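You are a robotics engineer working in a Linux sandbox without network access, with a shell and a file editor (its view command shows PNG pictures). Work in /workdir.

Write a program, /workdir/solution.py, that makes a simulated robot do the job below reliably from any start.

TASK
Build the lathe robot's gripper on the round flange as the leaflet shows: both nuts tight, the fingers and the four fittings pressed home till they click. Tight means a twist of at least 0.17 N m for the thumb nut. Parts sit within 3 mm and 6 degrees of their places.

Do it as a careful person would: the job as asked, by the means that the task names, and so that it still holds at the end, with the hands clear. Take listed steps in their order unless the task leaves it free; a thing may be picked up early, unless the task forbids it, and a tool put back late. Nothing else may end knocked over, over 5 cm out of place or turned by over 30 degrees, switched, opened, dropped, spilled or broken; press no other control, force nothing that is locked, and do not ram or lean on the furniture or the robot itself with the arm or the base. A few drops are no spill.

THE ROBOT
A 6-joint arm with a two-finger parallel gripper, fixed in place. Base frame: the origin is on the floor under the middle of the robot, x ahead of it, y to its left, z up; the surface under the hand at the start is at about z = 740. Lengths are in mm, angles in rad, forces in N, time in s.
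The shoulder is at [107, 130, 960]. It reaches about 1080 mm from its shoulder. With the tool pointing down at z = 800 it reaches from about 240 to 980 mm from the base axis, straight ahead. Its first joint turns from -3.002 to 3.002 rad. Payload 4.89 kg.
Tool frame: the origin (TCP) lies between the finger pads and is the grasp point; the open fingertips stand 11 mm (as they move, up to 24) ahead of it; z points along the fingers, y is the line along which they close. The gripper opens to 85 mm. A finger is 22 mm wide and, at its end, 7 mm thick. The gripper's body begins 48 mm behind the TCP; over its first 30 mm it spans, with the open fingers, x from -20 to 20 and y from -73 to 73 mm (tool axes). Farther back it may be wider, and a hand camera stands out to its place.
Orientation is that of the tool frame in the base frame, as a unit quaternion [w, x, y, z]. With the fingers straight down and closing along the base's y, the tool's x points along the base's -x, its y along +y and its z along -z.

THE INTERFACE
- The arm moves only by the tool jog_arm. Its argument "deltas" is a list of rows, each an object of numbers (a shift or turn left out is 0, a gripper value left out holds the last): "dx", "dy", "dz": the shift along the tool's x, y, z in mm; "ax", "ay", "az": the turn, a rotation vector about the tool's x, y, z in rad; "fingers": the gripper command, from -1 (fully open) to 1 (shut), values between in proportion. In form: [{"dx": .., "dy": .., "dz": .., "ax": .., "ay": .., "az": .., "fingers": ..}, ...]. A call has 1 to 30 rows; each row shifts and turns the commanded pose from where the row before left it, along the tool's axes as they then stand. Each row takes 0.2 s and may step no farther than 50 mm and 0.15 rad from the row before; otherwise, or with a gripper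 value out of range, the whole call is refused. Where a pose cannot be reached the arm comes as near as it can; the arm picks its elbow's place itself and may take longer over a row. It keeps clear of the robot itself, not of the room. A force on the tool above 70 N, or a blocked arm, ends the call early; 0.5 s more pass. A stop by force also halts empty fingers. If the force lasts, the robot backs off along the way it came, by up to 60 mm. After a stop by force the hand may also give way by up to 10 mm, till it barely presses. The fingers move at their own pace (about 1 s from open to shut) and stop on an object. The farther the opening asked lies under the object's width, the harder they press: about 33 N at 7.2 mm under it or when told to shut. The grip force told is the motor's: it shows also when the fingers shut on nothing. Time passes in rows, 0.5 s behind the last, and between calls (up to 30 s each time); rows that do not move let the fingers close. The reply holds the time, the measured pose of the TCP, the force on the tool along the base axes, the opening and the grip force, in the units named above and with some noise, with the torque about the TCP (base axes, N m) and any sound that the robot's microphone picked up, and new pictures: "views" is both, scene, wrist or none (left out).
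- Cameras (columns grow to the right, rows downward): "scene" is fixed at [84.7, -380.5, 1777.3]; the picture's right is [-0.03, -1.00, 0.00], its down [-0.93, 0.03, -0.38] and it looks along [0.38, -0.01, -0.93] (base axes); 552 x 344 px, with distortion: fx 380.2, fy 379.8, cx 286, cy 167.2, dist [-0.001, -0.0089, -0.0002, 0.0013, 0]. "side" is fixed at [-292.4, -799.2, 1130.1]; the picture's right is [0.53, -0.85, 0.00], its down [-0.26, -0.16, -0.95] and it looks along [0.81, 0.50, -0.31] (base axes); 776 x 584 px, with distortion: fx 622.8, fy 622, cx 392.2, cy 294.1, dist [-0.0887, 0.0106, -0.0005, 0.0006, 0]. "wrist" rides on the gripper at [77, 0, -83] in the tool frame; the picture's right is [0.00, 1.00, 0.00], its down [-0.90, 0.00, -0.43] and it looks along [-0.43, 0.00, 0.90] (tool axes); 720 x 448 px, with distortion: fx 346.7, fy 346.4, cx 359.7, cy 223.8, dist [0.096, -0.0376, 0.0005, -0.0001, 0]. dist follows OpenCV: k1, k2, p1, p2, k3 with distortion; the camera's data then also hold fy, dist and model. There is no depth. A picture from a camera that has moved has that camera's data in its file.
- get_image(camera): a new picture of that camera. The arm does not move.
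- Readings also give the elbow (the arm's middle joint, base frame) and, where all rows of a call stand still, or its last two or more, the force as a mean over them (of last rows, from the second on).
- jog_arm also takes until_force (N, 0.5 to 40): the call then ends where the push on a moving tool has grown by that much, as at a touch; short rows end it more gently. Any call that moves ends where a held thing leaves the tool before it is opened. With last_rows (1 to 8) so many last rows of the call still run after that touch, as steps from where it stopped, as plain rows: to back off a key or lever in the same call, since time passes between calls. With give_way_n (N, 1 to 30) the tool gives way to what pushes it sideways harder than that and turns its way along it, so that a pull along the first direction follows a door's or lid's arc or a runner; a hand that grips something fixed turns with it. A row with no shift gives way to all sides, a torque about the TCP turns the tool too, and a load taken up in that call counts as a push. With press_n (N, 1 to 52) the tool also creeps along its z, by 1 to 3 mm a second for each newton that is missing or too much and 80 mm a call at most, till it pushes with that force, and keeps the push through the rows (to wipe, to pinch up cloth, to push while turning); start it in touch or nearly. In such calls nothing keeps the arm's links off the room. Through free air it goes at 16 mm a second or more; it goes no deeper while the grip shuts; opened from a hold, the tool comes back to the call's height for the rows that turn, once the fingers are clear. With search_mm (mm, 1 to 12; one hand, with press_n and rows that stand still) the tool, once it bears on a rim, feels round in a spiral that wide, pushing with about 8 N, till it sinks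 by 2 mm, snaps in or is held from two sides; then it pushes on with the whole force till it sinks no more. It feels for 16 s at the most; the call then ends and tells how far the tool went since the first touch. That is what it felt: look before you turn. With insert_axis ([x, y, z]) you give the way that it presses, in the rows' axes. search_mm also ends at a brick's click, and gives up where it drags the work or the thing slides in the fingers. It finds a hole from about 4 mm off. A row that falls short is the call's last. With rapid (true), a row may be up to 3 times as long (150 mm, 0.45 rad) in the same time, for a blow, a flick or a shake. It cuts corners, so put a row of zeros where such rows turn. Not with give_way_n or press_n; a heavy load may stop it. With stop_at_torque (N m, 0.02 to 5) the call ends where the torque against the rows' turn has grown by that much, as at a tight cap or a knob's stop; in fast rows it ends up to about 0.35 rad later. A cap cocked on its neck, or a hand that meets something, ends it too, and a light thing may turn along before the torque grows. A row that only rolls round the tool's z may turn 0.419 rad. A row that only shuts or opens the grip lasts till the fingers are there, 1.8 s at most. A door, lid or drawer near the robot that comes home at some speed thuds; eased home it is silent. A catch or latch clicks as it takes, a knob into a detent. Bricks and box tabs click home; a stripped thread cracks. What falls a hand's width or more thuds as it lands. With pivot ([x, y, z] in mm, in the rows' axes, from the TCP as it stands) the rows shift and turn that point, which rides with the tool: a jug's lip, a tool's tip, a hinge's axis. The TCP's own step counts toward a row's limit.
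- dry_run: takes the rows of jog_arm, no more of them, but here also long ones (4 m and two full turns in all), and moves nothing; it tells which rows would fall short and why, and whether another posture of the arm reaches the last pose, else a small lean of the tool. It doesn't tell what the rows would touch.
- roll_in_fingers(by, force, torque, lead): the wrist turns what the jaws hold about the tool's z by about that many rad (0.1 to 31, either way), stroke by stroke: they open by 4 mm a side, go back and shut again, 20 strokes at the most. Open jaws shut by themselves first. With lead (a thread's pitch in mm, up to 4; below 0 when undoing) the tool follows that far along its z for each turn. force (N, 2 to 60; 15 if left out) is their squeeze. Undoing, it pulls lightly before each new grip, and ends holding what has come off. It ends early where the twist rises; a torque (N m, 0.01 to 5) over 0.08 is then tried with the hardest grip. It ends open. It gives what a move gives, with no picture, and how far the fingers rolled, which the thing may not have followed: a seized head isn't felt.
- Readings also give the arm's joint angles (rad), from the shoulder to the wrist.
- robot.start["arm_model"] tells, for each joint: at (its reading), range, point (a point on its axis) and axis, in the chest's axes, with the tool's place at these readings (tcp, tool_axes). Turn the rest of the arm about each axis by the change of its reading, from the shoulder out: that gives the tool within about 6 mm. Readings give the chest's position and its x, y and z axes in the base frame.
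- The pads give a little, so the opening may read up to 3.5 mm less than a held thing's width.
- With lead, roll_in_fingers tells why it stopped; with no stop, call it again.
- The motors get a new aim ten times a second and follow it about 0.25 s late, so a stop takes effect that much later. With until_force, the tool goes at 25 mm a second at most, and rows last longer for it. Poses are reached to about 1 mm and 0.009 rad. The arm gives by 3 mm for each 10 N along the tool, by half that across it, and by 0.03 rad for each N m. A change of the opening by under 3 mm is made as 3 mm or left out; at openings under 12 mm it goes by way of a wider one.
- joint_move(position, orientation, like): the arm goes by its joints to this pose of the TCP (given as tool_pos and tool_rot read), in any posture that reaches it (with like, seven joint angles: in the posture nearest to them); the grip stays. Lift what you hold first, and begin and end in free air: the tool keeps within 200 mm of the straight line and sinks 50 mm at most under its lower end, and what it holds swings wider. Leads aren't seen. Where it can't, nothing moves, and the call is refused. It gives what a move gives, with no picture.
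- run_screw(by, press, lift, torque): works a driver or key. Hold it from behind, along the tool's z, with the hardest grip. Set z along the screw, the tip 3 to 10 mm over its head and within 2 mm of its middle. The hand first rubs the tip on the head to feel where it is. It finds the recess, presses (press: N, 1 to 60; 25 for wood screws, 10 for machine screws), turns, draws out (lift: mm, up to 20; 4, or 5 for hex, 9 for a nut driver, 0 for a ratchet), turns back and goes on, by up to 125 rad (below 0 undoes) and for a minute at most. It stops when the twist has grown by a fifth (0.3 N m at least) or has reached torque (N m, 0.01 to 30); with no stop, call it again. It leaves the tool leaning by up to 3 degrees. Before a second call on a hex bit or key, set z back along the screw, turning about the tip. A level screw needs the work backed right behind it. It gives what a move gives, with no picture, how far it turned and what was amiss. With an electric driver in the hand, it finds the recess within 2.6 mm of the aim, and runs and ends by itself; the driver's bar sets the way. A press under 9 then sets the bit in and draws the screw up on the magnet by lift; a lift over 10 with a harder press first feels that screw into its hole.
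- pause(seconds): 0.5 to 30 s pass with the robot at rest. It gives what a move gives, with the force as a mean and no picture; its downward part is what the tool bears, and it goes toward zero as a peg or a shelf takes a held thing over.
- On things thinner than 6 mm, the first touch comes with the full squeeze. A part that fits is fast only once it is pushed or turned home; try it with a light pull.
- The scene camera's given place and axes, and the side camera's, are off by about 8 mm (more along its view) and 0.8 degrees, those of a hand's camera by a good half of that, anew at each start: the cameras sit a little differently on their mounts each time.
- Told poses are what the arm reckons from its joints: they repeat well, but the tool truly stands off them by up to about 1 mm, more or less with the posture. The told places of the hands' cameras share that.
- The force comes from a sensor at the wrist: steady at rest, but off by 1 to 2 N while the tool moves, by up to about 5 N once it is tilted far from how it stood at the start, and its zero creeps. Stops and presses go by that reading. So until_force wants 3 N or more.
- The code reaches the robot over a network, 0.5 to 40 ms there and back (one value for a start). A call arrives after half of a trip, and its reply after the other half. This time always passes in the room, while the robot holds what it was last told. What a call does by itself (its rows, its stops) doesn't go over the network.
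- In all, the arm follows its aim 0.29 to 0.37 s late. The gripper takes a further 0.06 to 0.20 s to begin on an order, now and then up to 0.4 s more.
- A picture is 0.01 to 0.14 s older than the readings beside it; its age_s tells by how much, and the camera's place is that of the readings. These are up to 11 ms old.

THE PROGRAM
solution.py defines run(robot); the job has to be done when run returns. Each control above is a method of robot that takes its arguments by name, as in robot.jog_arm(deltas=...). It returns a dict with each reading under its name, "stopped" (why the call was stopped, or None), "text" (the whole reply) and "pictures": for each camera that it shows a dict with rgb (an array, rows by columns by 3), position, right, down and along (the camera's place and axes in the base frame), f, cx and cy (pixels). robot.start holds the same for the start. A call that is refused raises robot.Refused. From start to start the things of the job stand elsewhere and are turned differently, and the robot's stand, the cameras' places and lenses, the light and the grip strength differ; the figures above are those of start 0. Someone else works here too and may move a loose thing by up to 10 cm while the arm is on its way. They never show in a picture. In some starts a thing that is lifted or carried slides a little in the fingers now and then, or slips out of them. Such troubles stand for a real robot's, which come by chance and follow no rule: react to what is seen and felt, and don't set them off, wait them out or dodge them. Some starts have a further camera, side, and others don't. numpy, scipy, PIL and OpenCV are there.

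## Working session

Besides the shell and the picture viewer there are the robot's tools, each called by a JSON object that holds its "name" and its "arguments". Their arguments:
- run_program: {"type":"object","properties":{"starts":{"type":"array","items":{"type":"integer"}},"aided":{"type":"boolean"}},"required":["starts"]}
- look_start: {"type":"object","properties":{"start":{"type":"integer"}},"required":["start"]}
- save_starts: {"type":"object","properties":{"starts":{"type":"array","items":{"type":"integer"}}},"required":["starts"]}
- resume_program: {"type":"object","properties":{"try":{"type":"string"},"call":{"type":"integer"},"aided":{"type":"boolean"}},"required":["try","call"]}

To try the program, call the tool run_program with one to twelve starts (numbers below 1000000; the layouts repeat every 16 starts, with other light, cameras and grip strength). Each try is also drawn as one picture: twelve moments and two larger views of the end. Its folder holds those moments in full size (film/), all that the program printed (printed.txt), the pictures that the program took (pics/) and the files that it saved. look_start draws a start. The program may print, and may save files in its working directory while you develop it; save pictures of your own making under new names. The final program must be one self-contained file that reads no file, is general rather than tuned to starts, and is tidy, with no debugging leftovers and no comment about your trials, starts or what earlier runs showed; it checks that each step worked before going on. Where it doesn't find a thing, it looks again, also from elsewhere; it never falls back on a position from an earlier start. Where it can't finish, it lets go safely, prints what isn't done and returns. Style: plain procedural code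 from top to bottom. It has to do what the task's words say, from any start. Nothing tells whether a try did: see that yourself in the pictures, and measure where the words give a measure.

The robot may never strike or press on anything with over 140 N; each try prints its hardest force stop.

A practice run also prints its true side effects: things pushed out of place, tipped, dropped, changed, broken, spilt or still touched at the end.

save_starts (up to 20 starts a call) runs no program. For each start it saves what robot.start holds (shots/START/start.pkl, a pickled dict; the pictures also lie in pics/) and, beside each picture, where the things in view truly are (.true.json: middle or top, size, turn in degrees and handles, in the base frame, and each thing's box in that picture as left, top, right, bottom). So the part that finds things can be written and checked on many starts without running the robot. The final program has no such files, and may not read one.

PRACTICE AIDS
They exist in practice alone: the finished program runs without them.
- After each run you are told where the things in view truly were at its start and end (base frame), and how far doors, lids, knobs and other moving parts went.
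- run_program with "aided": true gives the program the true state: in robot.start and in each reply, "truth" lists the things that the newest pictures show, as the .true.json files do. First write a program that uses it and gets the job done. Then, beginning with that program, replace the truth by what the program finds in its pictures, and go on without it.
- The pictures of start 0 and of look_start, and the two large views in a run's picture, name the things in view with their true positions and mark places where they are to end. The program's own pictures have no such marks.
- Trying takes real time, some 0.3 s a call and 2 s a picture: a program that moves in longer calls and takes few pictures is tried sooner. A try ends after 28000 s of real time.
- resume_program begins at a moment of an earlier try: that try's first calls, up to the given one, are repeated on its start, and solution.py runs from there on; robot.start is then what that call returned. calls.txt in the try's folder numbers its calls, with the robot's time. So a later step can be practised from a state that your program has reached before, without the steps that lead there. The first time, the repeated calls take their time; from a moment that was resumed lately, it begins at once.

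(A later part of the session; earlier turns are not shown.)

```bash
cd /workdir; cat src/c_vision.py src/d_scene.py
```

```text
# ---------------------------------------------------------------- pictures

def make_view(picture, width=None):
    """A picture with its camera. A width (the gripper's opening) marks it as the hand camera's."""
    axes = Rotation.from_matrix(np.c_[picture['right'], picture['down'], picture['along']]).as_matrix()
    rgb = cv2.GaussianBlur(np.asarray(picture['rgb'], np.float32), (0, 0), 0.6)
    view = dict(picture=picture, width=width, told=frame(picture['position'], axes), rgb=rgb, clear=np.ones(rgb.shape[:2], np.uint8),
                K=np.array([[picture['f'], 0, picture['cx']], [0, picture.get('fy', picture['f']), picture['cy']], [0, 0, 1]]),
                dist=np.array(picture.get('dist', np.zeros(5)), float))
    view['cam'] = view['told']
    if width is not None:
        view['cam'] = view['told'] @ S['correction']
        for side in (-1, 1):
            for half_x, y0, y1, z0, z1 in finger_boxes(width):
                corners = np.array([[x, side * y, z] for x in (-half_x, half_x) for y in (y0, y1) for z in (max(z0, -60), z1)])
                fill(view['clear'], project(view, S['mount'] @ S['correction'], corners), 0)
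    return view


def project(view, cam, points):
    p = (points - cam[:3, 3]) @ cam[:3, :3]
    x, y = np.clip(p[:, :2] / np.maximum(p[:, 2:], 1.0), -1.3, 1.3).T
    k1, k2, p1, p2, k3 = view['dist'][:5]
    r2 = x * x + y * y
    g = 1 + r2 * (k1 + r2 * (k2 + r2 * k3))
    bent = np.c_[x * g + 2 * p1 * x * y + p2 * (r2 + 2 * x * x), y * g + p1 * (r2 + 2 * y * y) + 2 * p2 * x * y]
    return bent * np.diag(view['K'])[:2] + view['K'][:2, 2]


def ground(view, uv, z):
    """The points at height z that these pixels show."""
    p = cv2.undistortPoints(np.array(uv, float).reshape(-1, 1, 2), view['K'], view['dist'])[:, 0]
    rays = np.c_[p, np.ones(len(p))] @ view['cam'][:3, :3].T
    return view['cam'][:3, 3] + rays * ((z - view['cam'][2, 3]) / np.minimum(rays[:, 2], -1e-3))[:, None]


def fill(mask, uv, value=1):
    cv2.fillConvexPoly(mask, cv2.convexHull(np.int32(np.round(uv * 16))), value, shift=4)


def sample(image, uv):
    uv = np.asarray(uv, np.float32)
    return cv2.remap(image, uv[..., 0], uv[..., 1], cv2.INTER_LINEAR, borderMode=cv2.BORDER_REPLICATE)


def in_sight(view, uv, border=4):
    h, w = view['clear'].shape
    u, v = np.round(uv).astype(int).T
    inside = (u >= border) & (v >= border) & (u < w - border) & (v < h - border)
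    return inside & (view['clear'][np.clip(v, 0, h - 1), np.clip(u, 0, w - 1)] > 0)


def chroma(rgb):
    """Red over green and blue over green, as logarithms: light and shade drop out, a colour cast only shifts them."""
    t = np.log(rgb + 6)
    return np.stack([t[..., 0] - t[..., 1], t[..., 2] - t[..., 1]], -1)


# ---------------------------------------------------------------- fitting shapes to the edges in pictures

def hidden_by(hulls, eye, points):
    hidden = np.zeros(len(points), bool)
    for normals, offsets in hulls:
        rate = (points - eye) @ normals.T
        t = (offsets - 0.25 - normals @ eye) / np.where(rate == 0, 1e-9, rate)
        hidden |= np.where(rate < 0, t, 0).max(1) < np.where(rate >= 0, t, 1).min(1)
    return hidden


def seen_edges(model, view, cam):
    """The edge points that a camera (its pose in the model's frame) sees, their pixels, normals and lengths there."""
    e = model['edges']
    sight = cam[:3, 3] - e[:, :3]
    first, second = (e[:, 6:9] * sight).sum(1) > 0, (e[:, 9:12] * sight).sum(1) > 0
    e = e[np.where(e[:, 12] > 0, first | second, first != second)]
    e = e[~hidden_by(model['hulls'], cam[:3, 3], e[:, :3])]
    uv = project(view, cam, e[:, :3])
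    along = project(view, cam, e[:, :3] + e[:, 3:6]) - uv
    size = norm(along, axis=1) + 1e-9
    ok = in_sight(view, uv)
    return e[ok, :3], uv[ok], (along[:, ::-1] * [-1, 1] / size[:, None])[ok], (size * e[:, 13])[ok]


def match_edges(view, uv, normal, reach):
    """How far along its normal the likeliest edge lies from each point (pixels), and how clear it is (0 to 1)."""
    s = np.arange(-reach - 1, reach + 1.01, 0.5)
    line = uv[:, None] + s[None, :, None] * normal[:, None]
    profile = sum(sample(view['rgb'], line + k * normal[:, None, ::-1] * [1, -1]) for k in (-1, 0, 1)) / 3
    slope = norm((profile[:, 2:] - profile[:, :-2]) / (profile.mean(1, keepdims=True) + 25), axis=2)
    middle, s = slope[:, 1:-1], s[2:-2]
    merit = ((middle >= slope[:, :-2]) & (middle >= slope[:, 2:])) * middle / (middle + 0.15) * np.exp(-0.8 * (s / reach) ** 2)
    k = merit.argmax(1)
    a, b, c = (slope[np.arange(len(uv)), k + i] for i in range(3))
    offset = s[k] + 0.25 * np.clip((a - c) / (a - 2 * b + c - 1e-9), -1, 1)
    return offset, np.where(merit.max(1) > 0, b * b / (b * b + 0.06 ** 2), 0)


def fit(model, views, cameras, x, reaches=(6, 4, 3, 2, 2), prior=0.0):
    """Adjust x till the model's edges lie on those in the views; cameras(x) gives their poses in the model's frame.

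    Returns x and the share of the model's edges that was found.
    """
    first = np.array(x, float)
    x, found = first.copy(), 0.0
    stiffness = np.eye(len(x)) * prior
    for reach in reaches:
        varied = [cameras(x + 0.01 * d) for d in np.eye(len(x))]
        rows = []
        for i, (view, cam) in enumerate(zip(views, cameras(x))):
            points, uv, normal, length = seen_edges(model, view, cam)
            if len(points) > 5:
                slopes = [((project(view, cams[i], points) - uv) * normal).sum(1) / 0.01 for cams in varied]
                rows.append(np.column_stack([*match_edges(view, uv, normal, reach), length, *slopes]))
        if not rows:
            return x, 0.0
        rows = np.vstack(rows)
        offset, weight, J = rows[:, 0], rows[:, 1] * rows[:, 2], rows[:, 3:]
        step = np.zeros(len(x))
        for scale in (reach, reach / 2, reach / 4):
            w = weight / (1 + ((offset - J @ step) / scale) ** 2) ** 2
            step = np.linalg.solve(J.T @ (J * w[:, None]) + stiffness + 0.01 * np.eye(len(x)),
                                   J.T @ (w * offset) - stiffness @ (x - first))
        x += step
        found = (weight * np.exp(-(offset - J @ step) ** 2)).sum() / rows[:, 2].sum()
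    return x, found


def fit_on_table(model, views, pose, reaches=(6, 4, 3, 2, 2)):
    """Slide and turn a thing on its support till it fits the views."""
    def posed(x):
        return upright(pose[0, 3] + x[0], pose[1, 3] + x[1], pose[2, 3], x[2] / 20) @ frame([0, 0, 0], pose[:3, :3])
    x, found = fit(model, views, lambda x: [inv(posed(x)) @ v['cam'] for v in views], np.zeros(3), reaches, prior=1.0)
    return posed(x), found


def edge_maps(view):
    """For each of eight directions, how clear an edge across it is at each pixel."""
    if 'maps' not in view:
        level = 8 * cv2.GaussianBlur(view['rgb'], (0, 0), 3) + 200
        gx, gy = (cv2.Sobel(view['rgb'], -1, *order) / level for order in ((1, 0), (0, 1)))
        a, b, size = (gx * gx - gy * gy).sum(2), 2 * (gx * gy).sum(2), (gx * gx + gy * gy).sum(2) + 1e-9
        strength = np.sqrt(size) / (np.sqrt(size) + 0.08) * view['clear']
        view['maps'] = np.array([strength * (0.5 + (a * np.cos(t) + b * np.sin(t)) / size / 2) ** 3
                                 for t in np.arange(8) * np.pi / 4], np.float32)
    return view['maps']


def search(model, views, poses, radius, step):
    """Slide each pose to where the model's edges agree best with the views. Returns the poses, the best first."""
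    s = np.arange(-radius, radius + 0.1, step)
    shifts = np.array([(x, y, 0) for x in s for y in s])
    results = []
    for pose in poses:
        total, weight = np.zeros(len(shifts)), 1e-9
        for view in views:
            seen = seen_edges(model, view, inv(pose) @ view['cam'])
            points, uv, normal, length = (a[::len(a) // 120 + 1] for a in seen)
            rates = np.array([project(view, view['cam'], apply(pose, points) + d) - uv for d in np.eye(3)])
            u, v = np.rint(uv + np.tensordot(shifts, rates, 1)).astype(int).transpose(2, 0, 1)
            k = np.rint(np.arctan2(normal[:, 1], normal[:, 0]) * 8 / np.pi).astype(int) % 8
            h, w = view['clear'].shape
            total += edge_maps(view)[k, np.clip(v, 0, h - 1), np.clip(u, 0, w - 1)] @ length
            weight += length.sum()
        results.append((total.max() / weight, frame(shifts[total.argmax()]) @ pose))
    return [pose for _, pose in sorted(results, key=lambda r: -r[0])]


def spot_flange(view):
    """The flange's rough pose, from the four coloured rings round its ports, or None."""
    step, z = 3.0, S['table'] + FLANGE_HEIGHT
    s = np.arange(-1100, 1100, step)
    grid = np.dstack([*np.meshgrid(s, s, indexing='ij'), np.full((len(s), len(s)), z)])
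    uv = project(view, view['cam'], grid.reshape(-1, 3))
    inside = in_sight(view, uv).reshape(len(s), -1)
    colour = chroma(sample(view['rgb'], uv.reshape(len(s), -1, 2)))
    around = [(cv2.medianBlur(np.uint8(np.clip(c * 100 + 128, 0, 255)), 15) - 128.0) / 100 for c in cv2.split(colour)]
    red, blue = (cv2.GaussianBlur(c, (0, 0), 1.5) - a for c, a in zip(cv2.split(colour), around))
    signs = {'orange fitting': np.minimum(red, -blue), 'brass nozzle': -blue - red,
             'red valve': red + blue / 2, 'blue valve': 1.5 * np.minimum(blue, -red)}
    best, pose = 0.08, None
    for yaw in np.radians(np.arange(0, 360, 5)):
        shifts = -np.round(np.array(list(PORTS.values())) @ turn([0, 0, yaw])[:2, :2].T / step).astype(int)
        score = np.min([np.roll(signs[name] * inside, shift, (0, 1)) for name, shift in zip(PORTS, shifts)], 0)
        k = np.unravel_index(score.argmax(), score.shape)
        if score[k] > best:
            best, pose = score[k], upright(*grid[k], yaw)
    return pose




def calibrate(views, flange):
    """Find the flange's pose and how the hand camera sits on its mount, from views of the rings from all round."""
    middles = np.array([(x, y, 0.0) for x, y in PORTS.values()])
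    pixels = []
    for view in views:
        tries = [flange @ upright(0, 0, 0, yaw) for yaw in np.radians([-4, -2, 0, 2, 4])]
        pose, _ = fit_on_table(RINGS, [view], search(RINGS, [view], tries, 27, 1.5)[0])
        pixels.append(project(view, view['cam'], apply(pose, middles)))

    def cameras(x):
        return [inv(flange @ upright(*x[:3], x[3] / 50)) @ view['told'] @ nudge(x[4:]) for view in views]

    def misses(x):
        return np.ravel([project(view, cam, middles) - uv for view, cam, uv in zip(views, cameras(x), pixels)])

    x, found = fit(RINGS, views, cameras, least_squares(misses, np.zeros(10), loss='soft_l1').x, (4, 3, 2, 2))
    return flange @ upright(*x[:3], x[3] / 50), nudge(x[4:]), found


# ---------------------------------------------------------------- finding the things on the table

def colour_at(view, colour):
    """Where the view shows this colour."""
    if 'labels' not in view:
        tint = chroma(cv2.GaussianBlur(view['rgb'], (0, 0), 0.8)) - S['white']
        view['labels'] = norm(tint[:, :, None] - np.array(list(COLOURS.values()), np.float32), axis=3).argmin(2).astype(np.uint8)
    return (view['labels'] == list(COLOURS).index(colour)) & (view['clear'] > 0)


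def grown(mask, pixels):
    return cv2.dilate(np.uint8(mask), np.ones((2 * pixels + 1,) * 2, np.uint8)) > 0


def outline(view, kind, pose, margin=0):
    """The pixels that a thing covers."""
    mask = np.zeros_like(view['clear'])
    for low, high in SHAPES[kind]['solids']:
        points = np.vstack([low + (high - low) * s for s in np.linspace(0, 1, 12 if kind == 'leaflet' else 2)])
        if kind == 'leaflet':
            points = np.vstack([points + (np.roll(points, 1, 0) - points) * s for s in np.linspace(0, 1, 12)])
        points = apply(pose, points)
        points = points[(points - view['cam'][:3, 3]) @ view['cam'][:3, 2] > 10]
        if len(points) > 2:
            fill(mask, project(view, view['cam'], points))
    return grown(mask, margin)


def bare_table(views, x, y):
    """Over a grid in the flange's frame: its points, where some view shows bare table, and where only something else."""
    grid = np.dstack([*np.meshgrid(x, y), np.full((len(y), len(x)), -FLANGE_HEIGHT)])
    seen, bare = np.zeros(grid.shape[:2], bool), np.zeros(grid.shape[:2], bool)
    for view in views:
        uv = project(view, view['cam'], apply(S['flange'], grid.reshape(-1, 3)))
        inside = in_sight(view, uv).reshape(len(y), -1)
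        seen |= inside
        bare |= inside & (sample(np.float32(colour_at(view, 'table')), uv.reshape(len(y), -1, 2)) > 0.5)
    return grid, bare, seen & ~bare


def find_leaflet(views):
    """The leaflet stands where a strip as long as it is hides the table, behind the flange."""
    step = 5.0
    grid, bare, hidden = bare_table(views, np.arange(-600, 601, step), np.arange(100, 460, step))
    evidence = np.float32(hidden) - bare
    best, pose = 0.3, None
    for yaw in np.radians(np.arange(-30, 31, 1.0)):
        s = np.arange(-260, 261, step)
        a, b = (np.dstack(np.meshgrid(s, s)) @ turn([0, 0, yaw])[:2, :2]).transpose(2, 0, 1)
        inside = (abs(a) < 216) & (b > 0) & (b < 50)
        kernel = np.float32(np.where(inside, 1, -1.0 * ((abs(a) < 250) & (b > -40) & (b < 50))))
        score = cv2.filter2D(evidence, -1, kernel / abs(kernel).sum(), borderType=cv2.BORDER_CONSTANT)
        k = np.unravel_index(score.argmax(), score.shape)
        if score[k] > best:
            best, pose = score[k], S['flange'] @ upright(*grid[k], yaw)
    return pose


def inner_table(views):
    """Points of the table top that lie well inside its edge."""
    grid, bare, _ = bare_table(views, np.arange(-600, 601, 20.0), np.arange(-400, 401, 20.0))
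    top = np.zeros(bare.shape, np.uint8)
    fill(top, np.argwhere(cv2.erode(np.uint8(bare), np.ones((3, 3), np.uint8)))[:, ::-1])
    return apply(S['flange'], grid[cv2.erode(top, np.ones((5, 5), np.uint8), borderValue=0) > 0])


def middle_of(thing):
    return apply(thing['pose'], [0, 0, SHAPES[thing['kind']]['top'] / 2])


def cloud_of(kind, pose):
    return apply(pose, SHAPES[kind]['cloud'])


def loose(kind=None):
    return [t for t in S['things'] if not t.get('fixed') and kind in (None, t['kind'])]


def nearest(kind, point, within=np.inf):
    things = [t for t in loose(kind) if norm((middle_of(t) - point)[:2]) < within]
    return min(things, key=lambda t: norm((middle_of(t) - point)[:2]), default=None)


def forget(thing):
    S['things'] = [t for t in S['things'] if t is not thing]


def shown(view, kind, pose):
    """The share of a thing that lies in the view, clear of the fingers."""
    return in_sight(view, project(view, view['cam'], cloud_of(kind, pose)[::3])).mean()


def tinted(view, kind, pose, colour):
    """The share of a thing's outline that the view shows in this colour."""
    mask = outline(view, kind, pose) & (view['clear'] > 0)
    return colour_at(view, colour)[mask].sum() / (mask.sum() + 1)


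def patches(view, colour):
    """The patches of a colour that lie on the table and belong to no known thing: their masks, middles (pixels) and areas (mm2)."""
    free = colour_at(view, colour)
    for thing in S['things']:
        key = thing['kind'], thing['pose'].tobytes()
        if key not in view:
            view[key] = np.packbits(outline(view, thing['kind'], thing['pose'], 8 if thing['kind'] == 'leaflet' else 3))
        free = free & (np.unpackbits(view[key], count=free.size).reshape(free.shape) == 0)
    free = cv2.morphologyEx(np.uint8(free), cv2.MORPH_OPEN, np.ones((4, 4), np.uint8))
    count, labels, _, middles = cv2.connectedComponentsWithStats(np.uint8(grown(free, 3)))
    for i in range(1, count):
        mask = (labels == i) & (free > 0)
        sight = ground(view, middles[i], S['table'] + 15)[0] - view['cam'][:3, 3]
        area = mask.sum() * ((sight @ view['cam'][:3, 2]) / view['K'][0, 0]) ** 2
        if 60 < area < 14000 and norm(sight) < 520 and colour_at(view, 'table')[grown(mask, 6) & ~grown(mask, 4)].mean() > 0.25:
            yield mask, middles[i], area


def cut_off(view, mask):
    rim = grown(mask, 3)
    return bool((view['clear'][rim] == 0).any() or rim[[0, -1]].any() or rim[:, [0, -1]].any())


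def explain(views, view, mask, middle, kind, rest):
    """How well a patch is explained by a thing that rests in a given way: a mark from 0 to 1, and the thing's pose."""
    cloud, colour = cloud_of(kind, rest), PARTS[kind][1] if kind in PARTS else 'wood'
    length, height = np.ptp(cloud[:, :2], axis=0).max(), cloud[:, 2].max()
    alike = 1 if abs(rest[2, 2]) < 0.99 else PARTS[kind][2] if kind in PARTS else 2
    spot = ground(view, middle, S['table'] + 0.65 * height)[0]
    yaws = np.linspace(0, 2 * np.pi / alike, int(np.clip(0.75 * length, 24, 60) / alike), endpoint=False) if alike else [0]
    tries = [upright(*spot[:2], S['table'], yaw) @ rest for yaw in yaws]
    others = [v for v in views if v is not view and shown(v, kind, tries[0]) > 0.9 and tinted(v, kind, tries[0], colour) > 0.1]
    chosen = [view] + sorted(others, key=lambda v: norm(v['cam'][:3, 3] - spot))[:2]
    large, results = length > 100, []
    for pose in search(SHAPES[kind], chosen, tries, *((36, 3) if large else (14, 1.4)))[:1 if large else 5]:
        pose, found = fit_on_table(SHAPES[kind], chosen, pose, (6, 4, 3, 2) if large else (3, 2, 2))
        inside = outline(view, kind, pose)
        mark = found * grown(inside, 1)[mask].mean() * min(1, 4 * mask.sum() / (inside.sum() + 1))
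        results.append((mark * min(1, max(shown(v, kind, pose) for v in chosen) / 0.7), pose))
    return max(results, key=lambda r: r[0])


def identify(views, view, mask, middle, kinds, thorough):
    """The thing, of these kinds, that explains a patch best. Standing things, and kinds that are still missing, are preferred."""
    things = []
    for fallen in (False, True):
        for kind in kinds:
            surplus = sum(t['kind'] == kind for t in S['things']) >= (PARTS[kind][0] if kind in PARTS else 1)
            for rest in FALLEN.get(kind, []) if fallen else [np.eye(4)]:
                mark, pose = explain(views, view, mask, middle, kind, rest)
                things.append(dict(kind=kind, pose=pose, mark=mark - 0.04 * fallen - 0.06 * surplus, fixed=kind == 'rack'))
        best = max(things, key=lambda t: t['mark'])
        if best['mark'] > (0.68 if thorough else 0.5):
            break
    S.setdefault('ranks', []).append(sorted(things, key=lambda t: -t['mark'])[:3])  #DEV
    return best


def take_stock(views, target=None):
    """Add to the known things whatever lies unexplained in these views; what lies near the target gets most care."""
    for large in (True, False):
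        for colour in list(COLOURS)[1:]:
            kinds = [k for k in PARTS if PARTS[k][1] == colour and (k in PLATES) == large] + ['rack'] * (large and colour == 'wood')
            kinds = [k for k in kinds if sum(t['kind'] == k and t.get('fixed', False) for t in S['things']) < PARTS.get(k, [1])[0]]
            tried = []
            while kinds:
                todo = [(cut_off(view, mask), -area, i, mask, middle) for i, view in enumerate(views)
                        for mask, middle, area in patches(view, colour)
                        if (area > 2000 if large else area < 2400) and (i, *middle.round()) not in tried]
                if not todo:
                    break
                _, _, i, mask, middle = min(todo, key=lambda p: p[:3])
                tried.append((i, *middle.round()))
                thorough = target is not None and norm(ground(views[i], middle, target[2])[0] - target) < 40
                thing = identify(views, views[i], mask, middle, kinds, thorough)
                if thing['mark'] > 0.33:
                    S['things'].append(thing)
        if large:
            look_in_rack(views)


def look_in_rack(views):
    """Find out which of the missing fittings stand in the rack's holes."""
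    for pose in [t['pose'] @ frame([x, 0, 5]) for t in S['things'] if t['kind'] == 'rack' for x in RACK_HOLES]:
        things = []
        for kind in [k for k in PORTS if all(t['kind'] != k for t in S['things']) and not nearest(None, pose[:3, 3], 5)]:
            chosen = [v for v in views if shown(v, kind, pose) > 0.9]
            tint = max([tinted(v, kind, pose, PARTS[kind][1]) for v in chosen], default=0)
            things.append(dict(kind=kind, pose=pose, mark=fit_on_table(SHAPES[kind], chosen, pose, (2, 2))[1] + min(tint, 0.2)))
        S['things'] += [t for t in sorted(things, key=lambda t: t['mark'])[-1:] if t['mark'] > 0.56]


def review(views, target=None):
    """Bring the known things up to date with the last of these views. The target is identified anew in any case."""
    view, doubted = views[-1], []
    for thing in loose():
        kind, pose = thing['kind'], thing['pose']
        if thing is target or (shown(view, kind, pose) > 0.9 and norm(pose[:3, 3] - view['cam'][:3, 3]) < 450
                               and fit_on_table(SHAPES[kind], [view], pose, (4, 2))[1] < 0.3):
            doubted.append(thing)
            forget(thing)
    take_stock(views, target and middle_of(target))
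    for thing in doubted:
        if thing is not target and not nearest(None, middle_of(thing), 20):
            if tinted(view, thing['kind'], thing['pose'], 'table') < (0.8 if PARTS[thing['kind']][1] == 'grey' else 0.6):
                S['things'].append(thing)
```

```bash
cd /workdir; cat src/e_arm.py src/f_find.py
```

```text
# ---------------------------------------------------------------- the arm's reach and its room to move

def posture(T):
    """For a tool pose: the first and last joint's angles, the arm's stretch, and its joints from the hand to the elbow."""
    wrist = apply(T, [0, 0, -242])
    away = wrist - S['shoulder']
    first = np.arctan2(away[1], away[0]) - np.arcsin(min(1.0, 134 / norm(away[:2])))
    side = np.array([-np.sin(first), np.cos(first), 0])
    across = np.cross(T[:3, 2], side)
    bend = wrist - 100 * across / norm(across)
    arm = bend - 134 * side - S['shoulder']
    stretch = norm(arm)
    along = (stretch ** 2 + 425 ** 2 - 392 ** 2) / (2 * stretch)
    elbow = S['shoulder'] + (along * arm + np.sqrt(max(425 ** 2 - along ** 2, 0)) * np.cross(arm, side)) / stretch
    joints = [apply(T, [0, 0, -125]), wrist, bend, bend - 127 * side, elbow]
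    return first, np.arctan2(T[:3, 0] @ side, T[:3, 1] @ side), stretch, joints


def reachable(T):
    first, last, stretch, _ = posture(T)
    return abs(first) < 2.9 and abs(last) < 2.95 and 200 < stretch < 802


def drawn_in(T):
    """The pose, moved toward the robot as far as the arm's length calls for."""
    inward = (S['shoulder'] - T[:3, 3]) * [1, 1, 0]
    for _ in range(150):
        if posture(T)[2] < 802:
            break
        T = frame(3 * inward / norm(inward)) @ T
    return T


def obstacles(but=None):
    return np.vstack([cloud_of(t['kind'], t['pose']) for t in S['things'] if t is not but])


def box_gap(points, middles, halves):
    d = abs(points[:, None] - middles) - halves
    return (norm(np.maximum(d, 0), axis=2) + np.minimum(d.max(2), 0)).min(initial=99)


def room(T, width, points):
    """The least gap between these points and the hand and arm, with the tool at this pose."""
    local = apply(inv(T), points)
    gap = box_gap(local[(abs(local - [20, 0, -60]) < 125).all(1)], *hand_boxes(width))
    joints = posture(T)[3]
    high = points[points[:, 2] > min(j[2] for j in joints) - 100]
    for a, b in zip(joints, joints[1:]):
        s = np.clip((high - a) @ (b - a) / norm(b - a) ** 2, 0, 1)
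        gap = min(gap, norm(high - a - s[:, None] * (b - a), axis=1).min(initial=999) - 62)
    return gap


def lowest(T, width):
    """The height of the hand's lowest point over the table."""
    middles, halves = hand_boxes(width)
    hand = (apply(T, middles)[:, 2] - halves @ abs(T[2, :3])).min()
    return min(hand, min(j[2] for j in posture(T)[3]) - 75) - S['table']


def part_room(kind, pose, points):
    """The least gap between these points and the box round a part."""
    low, high = SHAPES[kind]['cloud'].min(0), SHAPES[kind]['cloud'].max(0)
    local = apply(inv(pose), points)
    return box_gap(local[(abs(local) < 160).all(1)], (low + high)[None] / 2, (high - low)[None] / 2)


def between(A, B):
    """Poses from one to another, a row apart, with the hand turning the way that its last joint allows."""
    ends = []
    for T in (A, B):
        first, last = posture(T)[:2]
        lean = swing(-UP, T[:3, 2])
        level = turn(-lean) @ T[:3, :3]
        ends.append(np.r_[T[:3, 3], lean, first - last + wrap(np.arctan2(-level[1, 0], -level[0, 0]) - first + last)])
    step = ends[1] - ends[0]
    count = int(max(norm(step[:3]) / 40, (norm(step[3:6]) + abs(step[6])) / 0.135)) + 1
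    return [frame(p[:3], turn(p[3:6]) @ pointing_down(p[6])) for p in np.linspace(*ends, count + 1)[1:]]


def route(goal):
    """A way to the goal: up, across and down, as low as there is room for the hand and for what it holds."""
    start, points, held = S['aim'], obstacles(), S['held']

    def gap(T):
        free = min(room(T, S['opening'], points), lowest(T, S['opening']))
        if held:
            pose = T @ held['pose']
            free = min(free, part_room(held['kind'], pose, points) - 3, cloud_of(held['kind'], pose)[:, 2].min() - S['table'])
        return free

    best = -99, None
    for detour in (False, True):
        for z in max(start[2, 3], goal[2, 3]) + np.array([0, 20, 45, 75, 110, 150, 200, 260]):
            corners = [drawn_in(raised(T, z - T[2, 3])) for T in (start, goal)]
            if detour:
                front = apply(S['flange'], [0, -80, 0])
                corners.insert(1, frame([*front[:2], z], corners[1][:3, :3]))
            across = [drawn_in(T) for a, b in zip(corners, corners[1:]) for T in between(a, b)]
            ways = between(start, corners[0]), across, between(corners[-1], goal)
            least = min(min(map(gap, ways[0])) + max(0, 14 - gap(start)), min(map(gap, ways[2])) + max(0, 14 - gap(goal)),
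                        min(map(gap, across)))
            if least > 12:
                return ways
            best = max(best, (least, ways), key=lambda b: b[0])
    if best[0] < 4:
        raise Trouble('there is no free way for the arm')
    return best[1]


# ---------------------------------------------------------------- moving

GIVE = np.array([0.15, 0.15, 0.4])  # mm for each newton


def heard(reply):
    S['reply'] = reply
    S['clicks'] += any(line.startswith('heard') and 'snap' in line for line in reply['text'].splitlines())
    log('   ', reply['t'], tool_pose()[:3, 3].round(1), reply['wrist_force'], reply['grip_width'], (reply['stopped'] or '')[:60], extra(reply))  #DEV
    return reply


def tool_pose():
    w, x, y, z = S['reply']['tool_rot']
    return frame(S['reply']['tool_pos'], Rotation.from_quat([x, y, z, w]).as_matrix())


def jog(poses, **options):
    """Run through the poses. Returns why the arm stopped early, or None."""
    for i in range(0, len(poses), 30):
        rows = []
        for T in poses[i:i + 30]:
            step = inv(S['aim']) @ T
            rows.append(dict(zip(('dx', 'dy', 'dz', 'ax', 'ay', 'az'), map(float, np.r_[step[:3, 3], turn_of(step[:3, :3])]))))
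            S['aim'] = T
        reply = heard(S['robot'].jog_arm(deltas=rows, **options))
        miss = inv(S['aim']) @ tool_pose()
        if reply['stopped'] or 'press_n' in options or norm(miss[:3, 3]) > 2 or norm(turn_of(miss[:3, :3])) > 0.03:
            S['aim'] = frame(-GIVE * reply['wrist_force']) @ tool_pose()
        if S['held'] and (reply['grip_width'] < S['opening'] - 5 or 'left the tool' in (reply['stopped'] or '')):
            raise Slipped
        if reply['stopped']:
            return reply['stopped']
    return None


def move(goal, **options):
    return jog(between(S['aim'], goal), **options)


def travel(goal):
    for way in route(goal):
        if len(way) > 1 or not np.allclose(way[0], S['aim'], atol=1e-3):
            if jog(way):
                raise Trouble('the arm was stopped on its way')


def settle(goal):
    """Go to a pose nearby, and take out what the arm misses it by."""
    move(goal)
    for _ in range(3):
        now = tool_pose()
        shift, twist = goal[:3, 3] - now[:3, 3], turn_of(goal[:3, :3] @ now[:3, :3].T)
        shift, twist = shift * (abs(shift) > 0.65), twist * (abs(twist) > 0.006)
        if not shift.any() and not twist.any():
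            break
        S['aim'] = frame(goal[:3, 3] - shift, turn(-twist) @ goal[:3, :3])
        move(goal)


def open_to(width):
    S['opening'] = float(np.clip(width, 0, 85))
    heard(S['robot'].jog_arm(deltas=[dict(fingers=1 - S['opening'] / 42.5)]))


def photo():
    view = make_view(S['robot'].get_image(camera='wrist')['pictures']['wrist'], S['reply']['grip_width'])
    view['tool'] = view['told'] @ inv(S['mount'])
    keep(view)  #DEV
    return view


def looking(point, heading, elevation, distance):
    """The tool's pose at which the hand camera has this point in the middle of its picture."""
    slant = np.radians(elevation) - np.arcsin(S['mount'][2, 2])
    aim = frame(point, pointing_down(heading) @ turn([0, slant, 0]))
    return aim @ frame(-S['mount'][:3, 3] - distance * S['mount'][:3, 2])


def look_at(point, heading, elevation=70, distance=200):
    """Take a picture of a place, from the free and reachable stand that is nearest to the one asked for."""
    points = obstacles()
    stands = [(abs(dh) + abs(de) / 40 + dd / 80, looking(point, heading + dh, elevation + de, distance + dd))
              for dh in np.arange(-3, 3.1, 0.5) for de in (0, -12, 12, -24, -36) for dd in (0, 40, 90, 160)]
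    for _, T in sorted(stands, key=lambda s: s[0]):
        if reachable(T) and T[2, 2] < -0.75 and room(T, S['opening'], points) > 18 and lowest(T, S['opening']) > 55:
            travel(T)
            return photo()
    raise Trouble('there is no stand to look from')


def outward(point):
    return np.arctan2(*(point - S['shoulder'])[1::-1])


# ---------------------------------------------------------------- getting to know the table

# Places that the hand camera is aimed at, in the flange's frame: for its calibration (with heading, elevation and distance),
# and to see the whole table.
ROUND_FLANGE = ((-130, 0, 0, 65, 250), (130, 0, 0, 65, 250), (0, 0, 0, 45, 240), (0, 0, 1.6, 65, 240),
                (0, -30, 1.6, 90, 240), (0, -30, -1.6, 90, 240), (0, 0, -1.6, 65, 240))
OVER_TABLE = ((0, -100), (-350, -90), (-400, 160), (-150, 150), (150, 150), (400, 160), (370, -90))


def find_flange():
    """The flange's rough pose and a view of it from above. While no camera shows it, the arm swings aside."""
    start, pictures, shoulder = S['aim'], S['reply']['pictures'], frame(S['shoulder'])
    for angle in (0, 0.5, -0.5, 1.0, -1.0):
        if angle:
            move(shoulder @ upright(0, 0, 0, angle) @ inv(shoulder) @ start)
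            pictures = {name: S['robot'].get_image(camera=name)['pictures'][name] for name in pictures}
        for picture in pictures.values():
            flange = spot_flange(make_view(picture))
            if flange is not None:
                move(drawn_in(looking(flange[:3, 3], yaw_of(flange) + np.pi / 2, 90, 345)))
                view = photo()
                flange = spot_flange(view)
                if flange is not None:
                    return flange, view
    raise Trouble('the flange was not found')


def get_bearings():
    """Calibrate the hand camera on the flange, then find the leaflet and the parts."""
    flange, view = find_flange()
    views = [view]
    for x, y, heading, elevation, distance in ROUND_FLANGE:
        move(drawn_in(looking(apply(flange, [x, y, 0]), yaw_of(flange) + np.pi / 2 + heading, elevation, distance)))
        views.append(photo())
    S['flange'], S['correction'], found = calibrate(views, flange)
    log('calibrated', S['flange'][:3, 3], S['correction'][:3, 3], found)  #DEV
    if found < 0.4:
        raise Trouble('the flange could not be measured')
    S['table'] = S['flange'][2, 3] - FLANGE_HEIGHT
    views = [make_view(v['picture'], v['width']) for v in views]
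    steel = apply(S['flange'], circle(60, 0))
    S['white'] = np.median(np.vstack([chroma(sample(v['rgb'], project(v, v['cam'], steel)[None]))[0] for v in views]), 0)
    note_fixtures(views)
    open_to(0)
    wide = [look_over(x, y) for x, y in OVER_TABLE]
    note_fixtures(views + wide)
    S['spots'] = inner_table(views + wide)
    take_stock(views[:1] + wide)
    log_things()  #DEV


def note_fixtures(views):
    poses = dict(flange=S['flange'], leaflet=find_leaflet(views))
    S['things'] = [dict(kind=kind, pose=pose, fixed=True) for kind, pose in poses.items() if pose is not None]


def look_over(x, y, heading=0.0, elevation=80, distance=340):
    return look_at(apply(S['flange'], [x, y, -FLANGE_HEIGHT]), yaw_of(S['flange']) + np.pi / 2 + heading, elevation, distance)


def standing(thing):
    return thing['pose'][2, 2] > 0.99


def look_round(kind, spot):
    """Look over the surroundings of a spot, from more sides while a part of this kind is missing."""
    views = []
    for heading in (0, 1.6, -1.6):
        if sum(t['kind'] == kind for t in S['things']) < PARTS[kind][0]:
            views.append(look_at(spot, outward(spot) + heading, 80, 290))
            review(views)


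def inspect(thing):
    """Look closely at where a thing was last seen, and from a second side if it is not plainly there. Returns the views."""
    spot = middle_of(thing)
    views = [look_at(spot, outward(spot), 62, 190)]
    review(views, thing)
    seen = nearest(None, spot, 30)
    if not seen:
        look_round(thing['kind'], spot)
    elif seen['mark'] < 0.55 or seen['kind'] != thing['kind'] or not standing(seen):
        views.append(look_at(spot, outward(spot) + 1.4, 78, 200))
        review(views, seen)
    return views


def locate(kind, near):
    """A part of this kind that has just been seen from close by, and those views. A missing part is searched for."""
    stands = [(x, y, *way) for way in ((1.2, 85, 300), (-1.2, 60, 300), (0, 55, 260), (3.1, 88, 260)) for x, y in OVER_TABLE]
    checked = []
    for _ in range(60):
        thing = nearest(kind, near)
        suspects = [t for t in loose() if PARTS[t['kind']][1] == PARTS[kind][1] and t['mark'] < 0.55
                    and all(norm(middle_of(t) - spot) > 30 for spot in checked)]
        if thing:
            views = inspect(thing)
            thing = nearest(kind, middle_of(thing), 30)
            if thing:
                show('first', kind, views, thing['pose'], thing['mark'], ranks())  #DEV
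                return thing, views
            log('GONE', kind)  #DEV
        elif suspects:
            checked.append(middle_of(suspects[0]))
            inspect(suspects[0])
        elif stands:
            review([look_over(*stands.pop(0))])
        else:
            break
    raise Trouble('the %s was not found' % kind)
```

```bash
cd /workdir; cat src/g_pick.py
```

```text
# ---------------------------------------------------------------- choosing a grip

# How a standing part is taken for its seat: the grip's middle along its x, the fingertips' height over its foot, its width there.
GRIPS = {'orange fitting': (0, 27, 14), 'brass nozzle': (0, 30, 12), 'red valve': (0, 24, 16), 'blue valve': (0, 24, 16),
         'spring': (0, 3, 21.5), 'housing': (0, 10, 56), 'piston': (0, 19, 10), 'jaw guide': (0, 6, 56), 'wedge': (0, 9, 24),
         'jaw': (2.3, 21, 16), 'cover': (0, 1.8, 56), 'nut': (0, 21, 22), 'finger': (0, 8, 28), 'pad': (-3.5, 10, 26)}

# Where a part can be pinched to stand it up or to move it: x and z of the point, the axis of the pinch, and the width there.
PINCHES = {'orange fitting': [(0, 34, 1, 14)], 'brass nozzle': [(0, 44, 1, 12)], 'red valve': [(0, 30, 1, 16)],
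           'blue valve': [(0, 30, 1, 16)], 'spring': [(0, 6.5, 1, 21.5)], 'piston': [(0, 26, 1, 10), (0, 5, 1, 35.6)],
           'wedge': [(0, 8, 1, 24), (0, 3, 0, 24)], 'jaw': [(2.3, 30, 1, 16), (2.3, 30, 0, 14), (1, 9, 1, 24)],
           'nut': [(0, 26, 1, 22)], 'finger': [(2, 12, 1, 28), (8, 36, 1, 28), (0, 11, 0, 24)], 'pad': [(2, 16, 1, 26), (0, 16, 0, 18.3)],
           **{kind: [(x, 0.65 * SHAPES[kind]['top'], 1, 56) for x in (0, -35, 35)] for kind in PLATES}}
HOOKS = {'housing': (0, 8), 'jaw guide': (0, 6), 'cover': (24, 4.5)}  # a hole to drag a plate by: its x, and how deep to go


def turns(kind):
    """The turns about its own axis that leave a part looking the same."""
    count = PARTS[kind][2] or 24
    return [upright(0, 0, 0, yaw) for yaw in np.arange(count) * 2 * np.pi / count]


def make_grip(kind, tool, width):
    """A grip: the tool's pose in the part's frame, the part's width, the opening to come with, and how far the fingers reach over it."""
    local = apply(inv(tool), SHAPES[kind]['cloud'])
    reach = fingertip(width) - local[abs(local[:, 0]) < 16, 2].min(initial=fingertip(width))
    return dict(tool=tool, width=width, opening=width + 9 if width else 0, reach=reach)


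def grip_room(pose, grip, points):
    """The room that the hand has at a part in this pose and on its way there; none where the arm does not reach."""
    T = pose @ grip['tool']
    if not (reachable(T) and reachable(backed(T, grip['reach'] + 5))):
        return -99
    return min(room(backed(T, d), grip['opening'], points) for d in np.linspace(0, grip['reach'] + 25, 3))


def strain(T):
    """How awkward a pose is for the wrist."""
    away = outward(T[:3, 3])
    return abs(posture(T)[1]) / 3 + 4 * max(0, -T[:2, 2] @ [np.cos(away), np.sin(away)])


def best_seating(kind, seat, grip):
    """Of the turns in which a part may sit, the one that suits the hand best: the room that it leaves, and the part's pose."""
    points = obstacles()
    poses = [seat @ t for t in turns(kind)]
    rooms = [grip_room(raised(pose, DROP.get(kind, 0)), grip, points) for pose in poses]
    return max(zip(rooms, poses), key=lambda r: min(r[0], 8) - 3 * strain(r[1] @ grip['tool']))


def plan_pick(thing, seat):
    """The grip from above with which a part can go straight to its seat, or None."""
    kind, points = thing['kind'], obstacles(thing)
    x, height, width = GRIPS[kind]
    plans = []
    for heading in (0, np.pi) if PARTS[kind][2] else np.arange(24) * np.pi / 12:
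        grip = make_grip(kind, frame([x, 0, height + fingertip(width)], pointing_down(heading)), width)
        gap = grip_room(thing['pose'], grip, points)
        if abs(thing['pose'][2, 2] - 1) < 0.01 and gap > 2 and (not PARTS[kind][2] or best_seating(kind, seat, grip)[0] > 0):
            plans.append((min(gap, 12) - 3 * strain(thing['pose'] @ grip['tool']), grip))
    return max(plans, key=lambda p: p[0])[1] if plans else None


def holds(thing):
    """All grips, upright or slanting, that take a part as it lies and clear the table; the surest come first."""
    kind, found = thing['kind'], []
    for x, z, axis, width in PINCHES[kind]:
        for pose in [thing['pose'] @ t for t in turns(kind)[:1 if PARTS[kind][2] else 12]]:
            across = np.arctan2(pose[1, axis], pose[0, axis]) + np.pi / 2
            for heading in (across, across + np.pi) if abs(pose[2, axis]) < 0.05 else ():
                for tilt in np.radians((0, 12, -12, 24, -24, 35, -35, 45, -45, 55, -55)):
                    for aside, depth in ((0, 9), (0, 5), (0, 2), (6, 5), (-6, 5), (7, 2), (-7, 2)):
                        T = frame(apply(pose, [x, 0, z]), pointing_down(heading) @ turn([0, tilt, 0]))
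                        T = T @ frame([aside, 0, depth - fingertip(width)])
                        if lowest(T, width) > 1.3 and reachable(T):
                            cost = abs(tilt) + abs(aside) / 20 - depth / 15 + strain(T) / 2 + abs(x) / 50
                            found.append((cost, inv(thing['pose']) @ T, width))
    return [make_grip(kind, tool, width) for _, tool, width in sorted(found, key=lambda f: f[0])]


def free_spots(thing):
    """A few places on the table that are well within reach and have room all round; the best come first."""
    spots, points = S['spots'], obstacles(thing)
    spots = spots[abs(norm((spots - S['shoulder'])[:, :2], axis=1) - 600) < 190]
    merit = np.minimum(KDTree(points[:, :2]).query(spots[:, :2])[0], 130) - 0.06 * norm(spots - middle_of(thing), axis=1)
    chosen = []
    for spot in spots[np.argsort(-merit)]:
        if len(chosen) < 4 and all(norm(spot - other) > 70 for other in chosen):
            chosen.append(spot)
    return chosen


def plan_shift(thing):
    """A grip and a new place for a part: standing if that can be done in one go, else as near to standing as it gets."""
    kind, pose, points = thing['kind'], thing['pose'], obstacles(thing)
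    grips, spots, own = holds(thing), free_spots(thing), cloud_of(kind, pose)
    ends = [resting(kind, plane, pose[:3, :3]) for plane in resting_faces(kind)]

    def erect(T):
        return round(abs(T[2, 2]) if kind in EITHER_WAY_UP else T[2, 2])

    for end in sorted([e for e in ends if erect(e) >= erect(pose)], key=lambda e: (-erect(e), -np.trace(e[:3, :3] @ pose[:3, :3].T))):
        for grip in grips:
            T = frame(spots[0]) @ end @ grip['tool']
            if abs(T[2, 1]) > 0.1 or T[2, 2] > -0.5 or lowest(T, grip['width']) < -3:
                continue
            if room(pose @ grip['tool'], grip['width'] + 1.5, own) < 0 or grip_room(pose, grip, points) < 2:
                continue
            for spot in spots:
                goals = [upright(*spot, yaw) @ end for yaw in np.arange(24) * np.pi / 12]
                for goal in sorted(goals, key=lambda g: strain(g @ grip['tool']) + g[:3, 2] @ (spot - S['shoulder']) / 600):
                    if grip_room(goal, grip, points) > 10 and part_room(kind, goal, points) > 25:
                        return grip, goal
    return None


def plan_drag(thing):
    """For a plate that cannot be gripped: a hold with a corner of the shut fingertips in its hole, and a shift to free table."""
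    kind, pose, points, plans = thing['kind'], thing['pose'], obstacles(thing), []
    x, depth = HOOKS[kind]
    hooks = [pose @ frame([side * x, 0, SHAPES[kind]['top'] - depth], pointing_down(heading))
             @ frame([-depth / np.tan(2 * tilt), 0, 0], turn([0, tilt, 0])) @ frame([11 * np.sign(tilt), 0, -fingertip(0)])
             for tilt in np.radians((-22, 22, -28, 28, -34, 34, -42, 42)) for heading in np.arange(4) * np.pi / 2 for side in (-1, 1)]
    for T in [T for T in hooks if reachable(raised(T, 30)) and reachable(T) and room(T, 0, points) > 8][:3]:
        least = min(part_room(kind, pose, points) - 1, 20)
        for heading in np.arange(24) * np.pi / 12:
            for length in (30, 60, 90, 120):
                shift = frame([length * np.cos(heading), length * np.sin(heading), 0])
                gap, end = part_room(kind, shift @ pose, points), (shift @ pose)[:3, 3]
                if gap < least or not reachable(shift @ T) or room(shift @ T, 0, points) < 8 or norm(S['spots'] - end, axis=1).min() > 15:
                    break
                plans.append((min(gap, 40) - max(0, norm((end - S['shoulder'])[:2]) - 860) - 10 * strain(T) - length / 20,
                              make_grip(kind, inv(pose) @ T, 0), shift))
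    return max(plans, key=lambda p: p[0])[1:] if plans else None


# ---------------------------------------------------------------- picking up and setting down

def reach_for(thing, grip, views):
    """Look at a part once more from just over it, then slide the fingers in. Returns the part, or None if it is not as it was."""
    kind = thing['kind']
    open_to(grip['opening'])
    travel(drawn_in(backed(thing['pose'] @ grip['tool'], grip['reach'] + 25)))
    view = photo()
    pose, found = fit_on_table(SHAPES[kind], [view], thing['pose'], (5, 3, 2, 2))
    review(views + [view], thing)
    thing = nearest(kind, middle_of(thing), 5)
    show('last', kind, [view], pose, found, ranks())  #DEV
    if thing and found > max(0.35, fit_on_table(SHAPES[kind], [view], thing['pose'], (3, 2))[1] - 0.06):
        thing['pose'] = pose
        if slide_in(pose @ grip['tool'], grip):
            return thing
    log('NOT AS IT WAS', kind)  #DEV
    return None


def slide_in(T, grip):
    """Bring the fingers to their place at a part. Returns whether they got there without meeting anything."""
    settle(backed(T, grip['reach'] + 4))
    if move(T, until_force=7):
        move(drawn_in(backed(T, grip['reach'] + 25)))
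        return False
    settle(T)
    return True


def grasp(thing, grip):
    """Shut the fingers and lift. Returns whether the part is in the hand."""
    open_to(0)
    S['opening'] = S['reply']['grip_width']
    if abs(S['opening'] - grip['width']) > 4:
        log('BAD WIDTH', S['opening'])  #DEV
        let_go(grip)
        return False
    forget(thing)
    miss = inv(tool_pose()) @ thing['pose'] @ grip['tool']
    squared = frame([miss[0, 3], np.median(S['off centre'] or [0]), miss[2, 3]], turn([0, turn_of(miss[:3, :3])[1], 0]))
    S['held'] = dict(kind=thing['kind'], pose=squared @ inv(grip['tool']), grip=grip, source=thing['pose'])
    move(drawn_in(raised(S['aim'], 30)))
    return True


def let_go(grip):
    S['held'] = None
    if norm(S['reply']['wrist_force']) > 4:
        move(tool_pose())
    open_to(grip['opening'])
    move(drawn_in(backed(S['aim'], grip['reach'] + 20)))


def follow_held(view):
    """Bring the held part's pose up to date from a view: it may have slid down or swung between the pads."""
    held, tool, pads = S['held'], view['tool'], frame([0, 0, fingertip(S['opening']) - 6])
    model = SHAPES[held['kind']]

    def slid(pose, x):
        return frame(-x[0] * UP) @ tool @ pads @ nudge([0, x[1], 0, 0, x[2], 0]) @ inv(tool @ pads) @ pose

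    before = tool @ held['pose']
    guesses = [slid(before, (drop, 0, arc)) for drop in range(0, 17, 2) for arc in range(-21, 22, 3)]
    results = []
    for start, bonus in ((before, 0.04), (search(model, [view], guesses, 0, 1)[0], 0)):
        x, found = fit(model, [view], lambda x: [inv(slid(start, x)) @ view['cam']], np.zeros(3), prior=3.0)
        results.append((found + bonus, inv(tool) @ slid(start, x)))
    found, pose = max(results, key=lambda r: r[0])
    change = inv(pads) @ pose @ inv(held['pose']) @ pads
    show('hand', held['kind'], [view], tool @ pose, found, change[:3, 3].round(1), round(np.degrees(turn_of(change[:3, :3])[1]), 1))  #DEV
    if found > 0.5:
        S['off centre'].append((pose @ held['grip']['tool'])[1, 3])
    if found > 0.4 and (norm(change[[0, 2], 3]) > 1.1 or norm(turn_of(change[:3, :3])) > 0.022):
        held['pose'] = pose
    held['pose'] = frame([0, np.median(S['off centre'] or [0]) - (held['pose'] @ held['grip']['tool'])[1, 3], 0]) @ held['pose']


def set_down(goal):
    """Stand the held part on the table, by touch."""
    held = S['held']
    travel(drawn_in(raised(goal @ inv(held['pose']), 25)))
    follow_held(photo())
    T = goal @ inv(held['pose'])
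    T = raised(T, max(-1.5, 1 - lowest(T, held['grip']['width'])))
    settle(raised(T, 7))
    jog([raised(T, h) for h in np.linspace(6, 0, 7)], until_force=3)
    log('set down at', (inv(goal) @ tool_pose() @ held['pose'])[:3, 3], np.degrees(turn_of((inv(goal) @ tool_pose() @ held['pose'])[:3, :3])))  #DEV
    let_go(held['grip'])
    S['things'].append(dict(kind=held['kind'], pose=goal, mark=1.0))


def shift(thing, views):
    """Move a part to where it is easier to take, standing it up if it lies. Returns whether there was a way to try."""
    plan = plan_shift(thing)
    if plan:
        grip, goal = plan
        log('SHIFT', thing['kind'], grip['width'], (inv(S['flange']) @ goal)[:3, 3], goal[2, 2], np.degrees(np.arccos(-0.9999 * np.array([(p @ grip['tool'])[2, 2] for p in (thing['pose'], goal)]))))  #DEV
        thing = reach_for(thing, grip, views)
        if thing and grasp(thing, grip):
            set_down(goal)
        return True
    plan = thing['kind'] in PLATES and plan_drag(thing)
    if plan:
        grip, way = plan
        log('DRAG', thing['kind'], way[:3, 3])  #DEV
        thing = reach_for(thing, grip, views)
        if thing:
            move(way @ S['aim'], until_force=25)
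            thing['pose'] = tool_pose() @ inv(grip['tool'])
            move(raised(tool_pose(), 30))
    return bool(plan)


def clear_round(thing):
    """Move the nearest loose neighbour of a part out of the way. Returns whether there was one to move."""
    spot = middle_of(thing)
    for other in sorted(loose(), key=lambda t: norm(middle_of(t) - spot)):
        if other is not thing and norm(middle_of(other) - spot) < 140 and plan_shift(other):
            views = inspect(other)
            other = nearest(other['kind'], middle_of(other), 30)
            return other is None or shift(other, views)
    return False


def fetch(kind, seat):
    """Get a part of this kind into the hand, held so that it can go to its seat."""
    for _ in range(12):
        thing, views = locate(kind, seat[:3, 3])
        grip = plan_pick(thing, seat)
        if grip:
            thing = reach_for(thing, grip, views)
            if thing and grasp(thing, grip):
                return
        elif not shift(thing, views) and not clear_round(thing):
            break
    raise Trouble('the %s could not be picked up' % kind)
```

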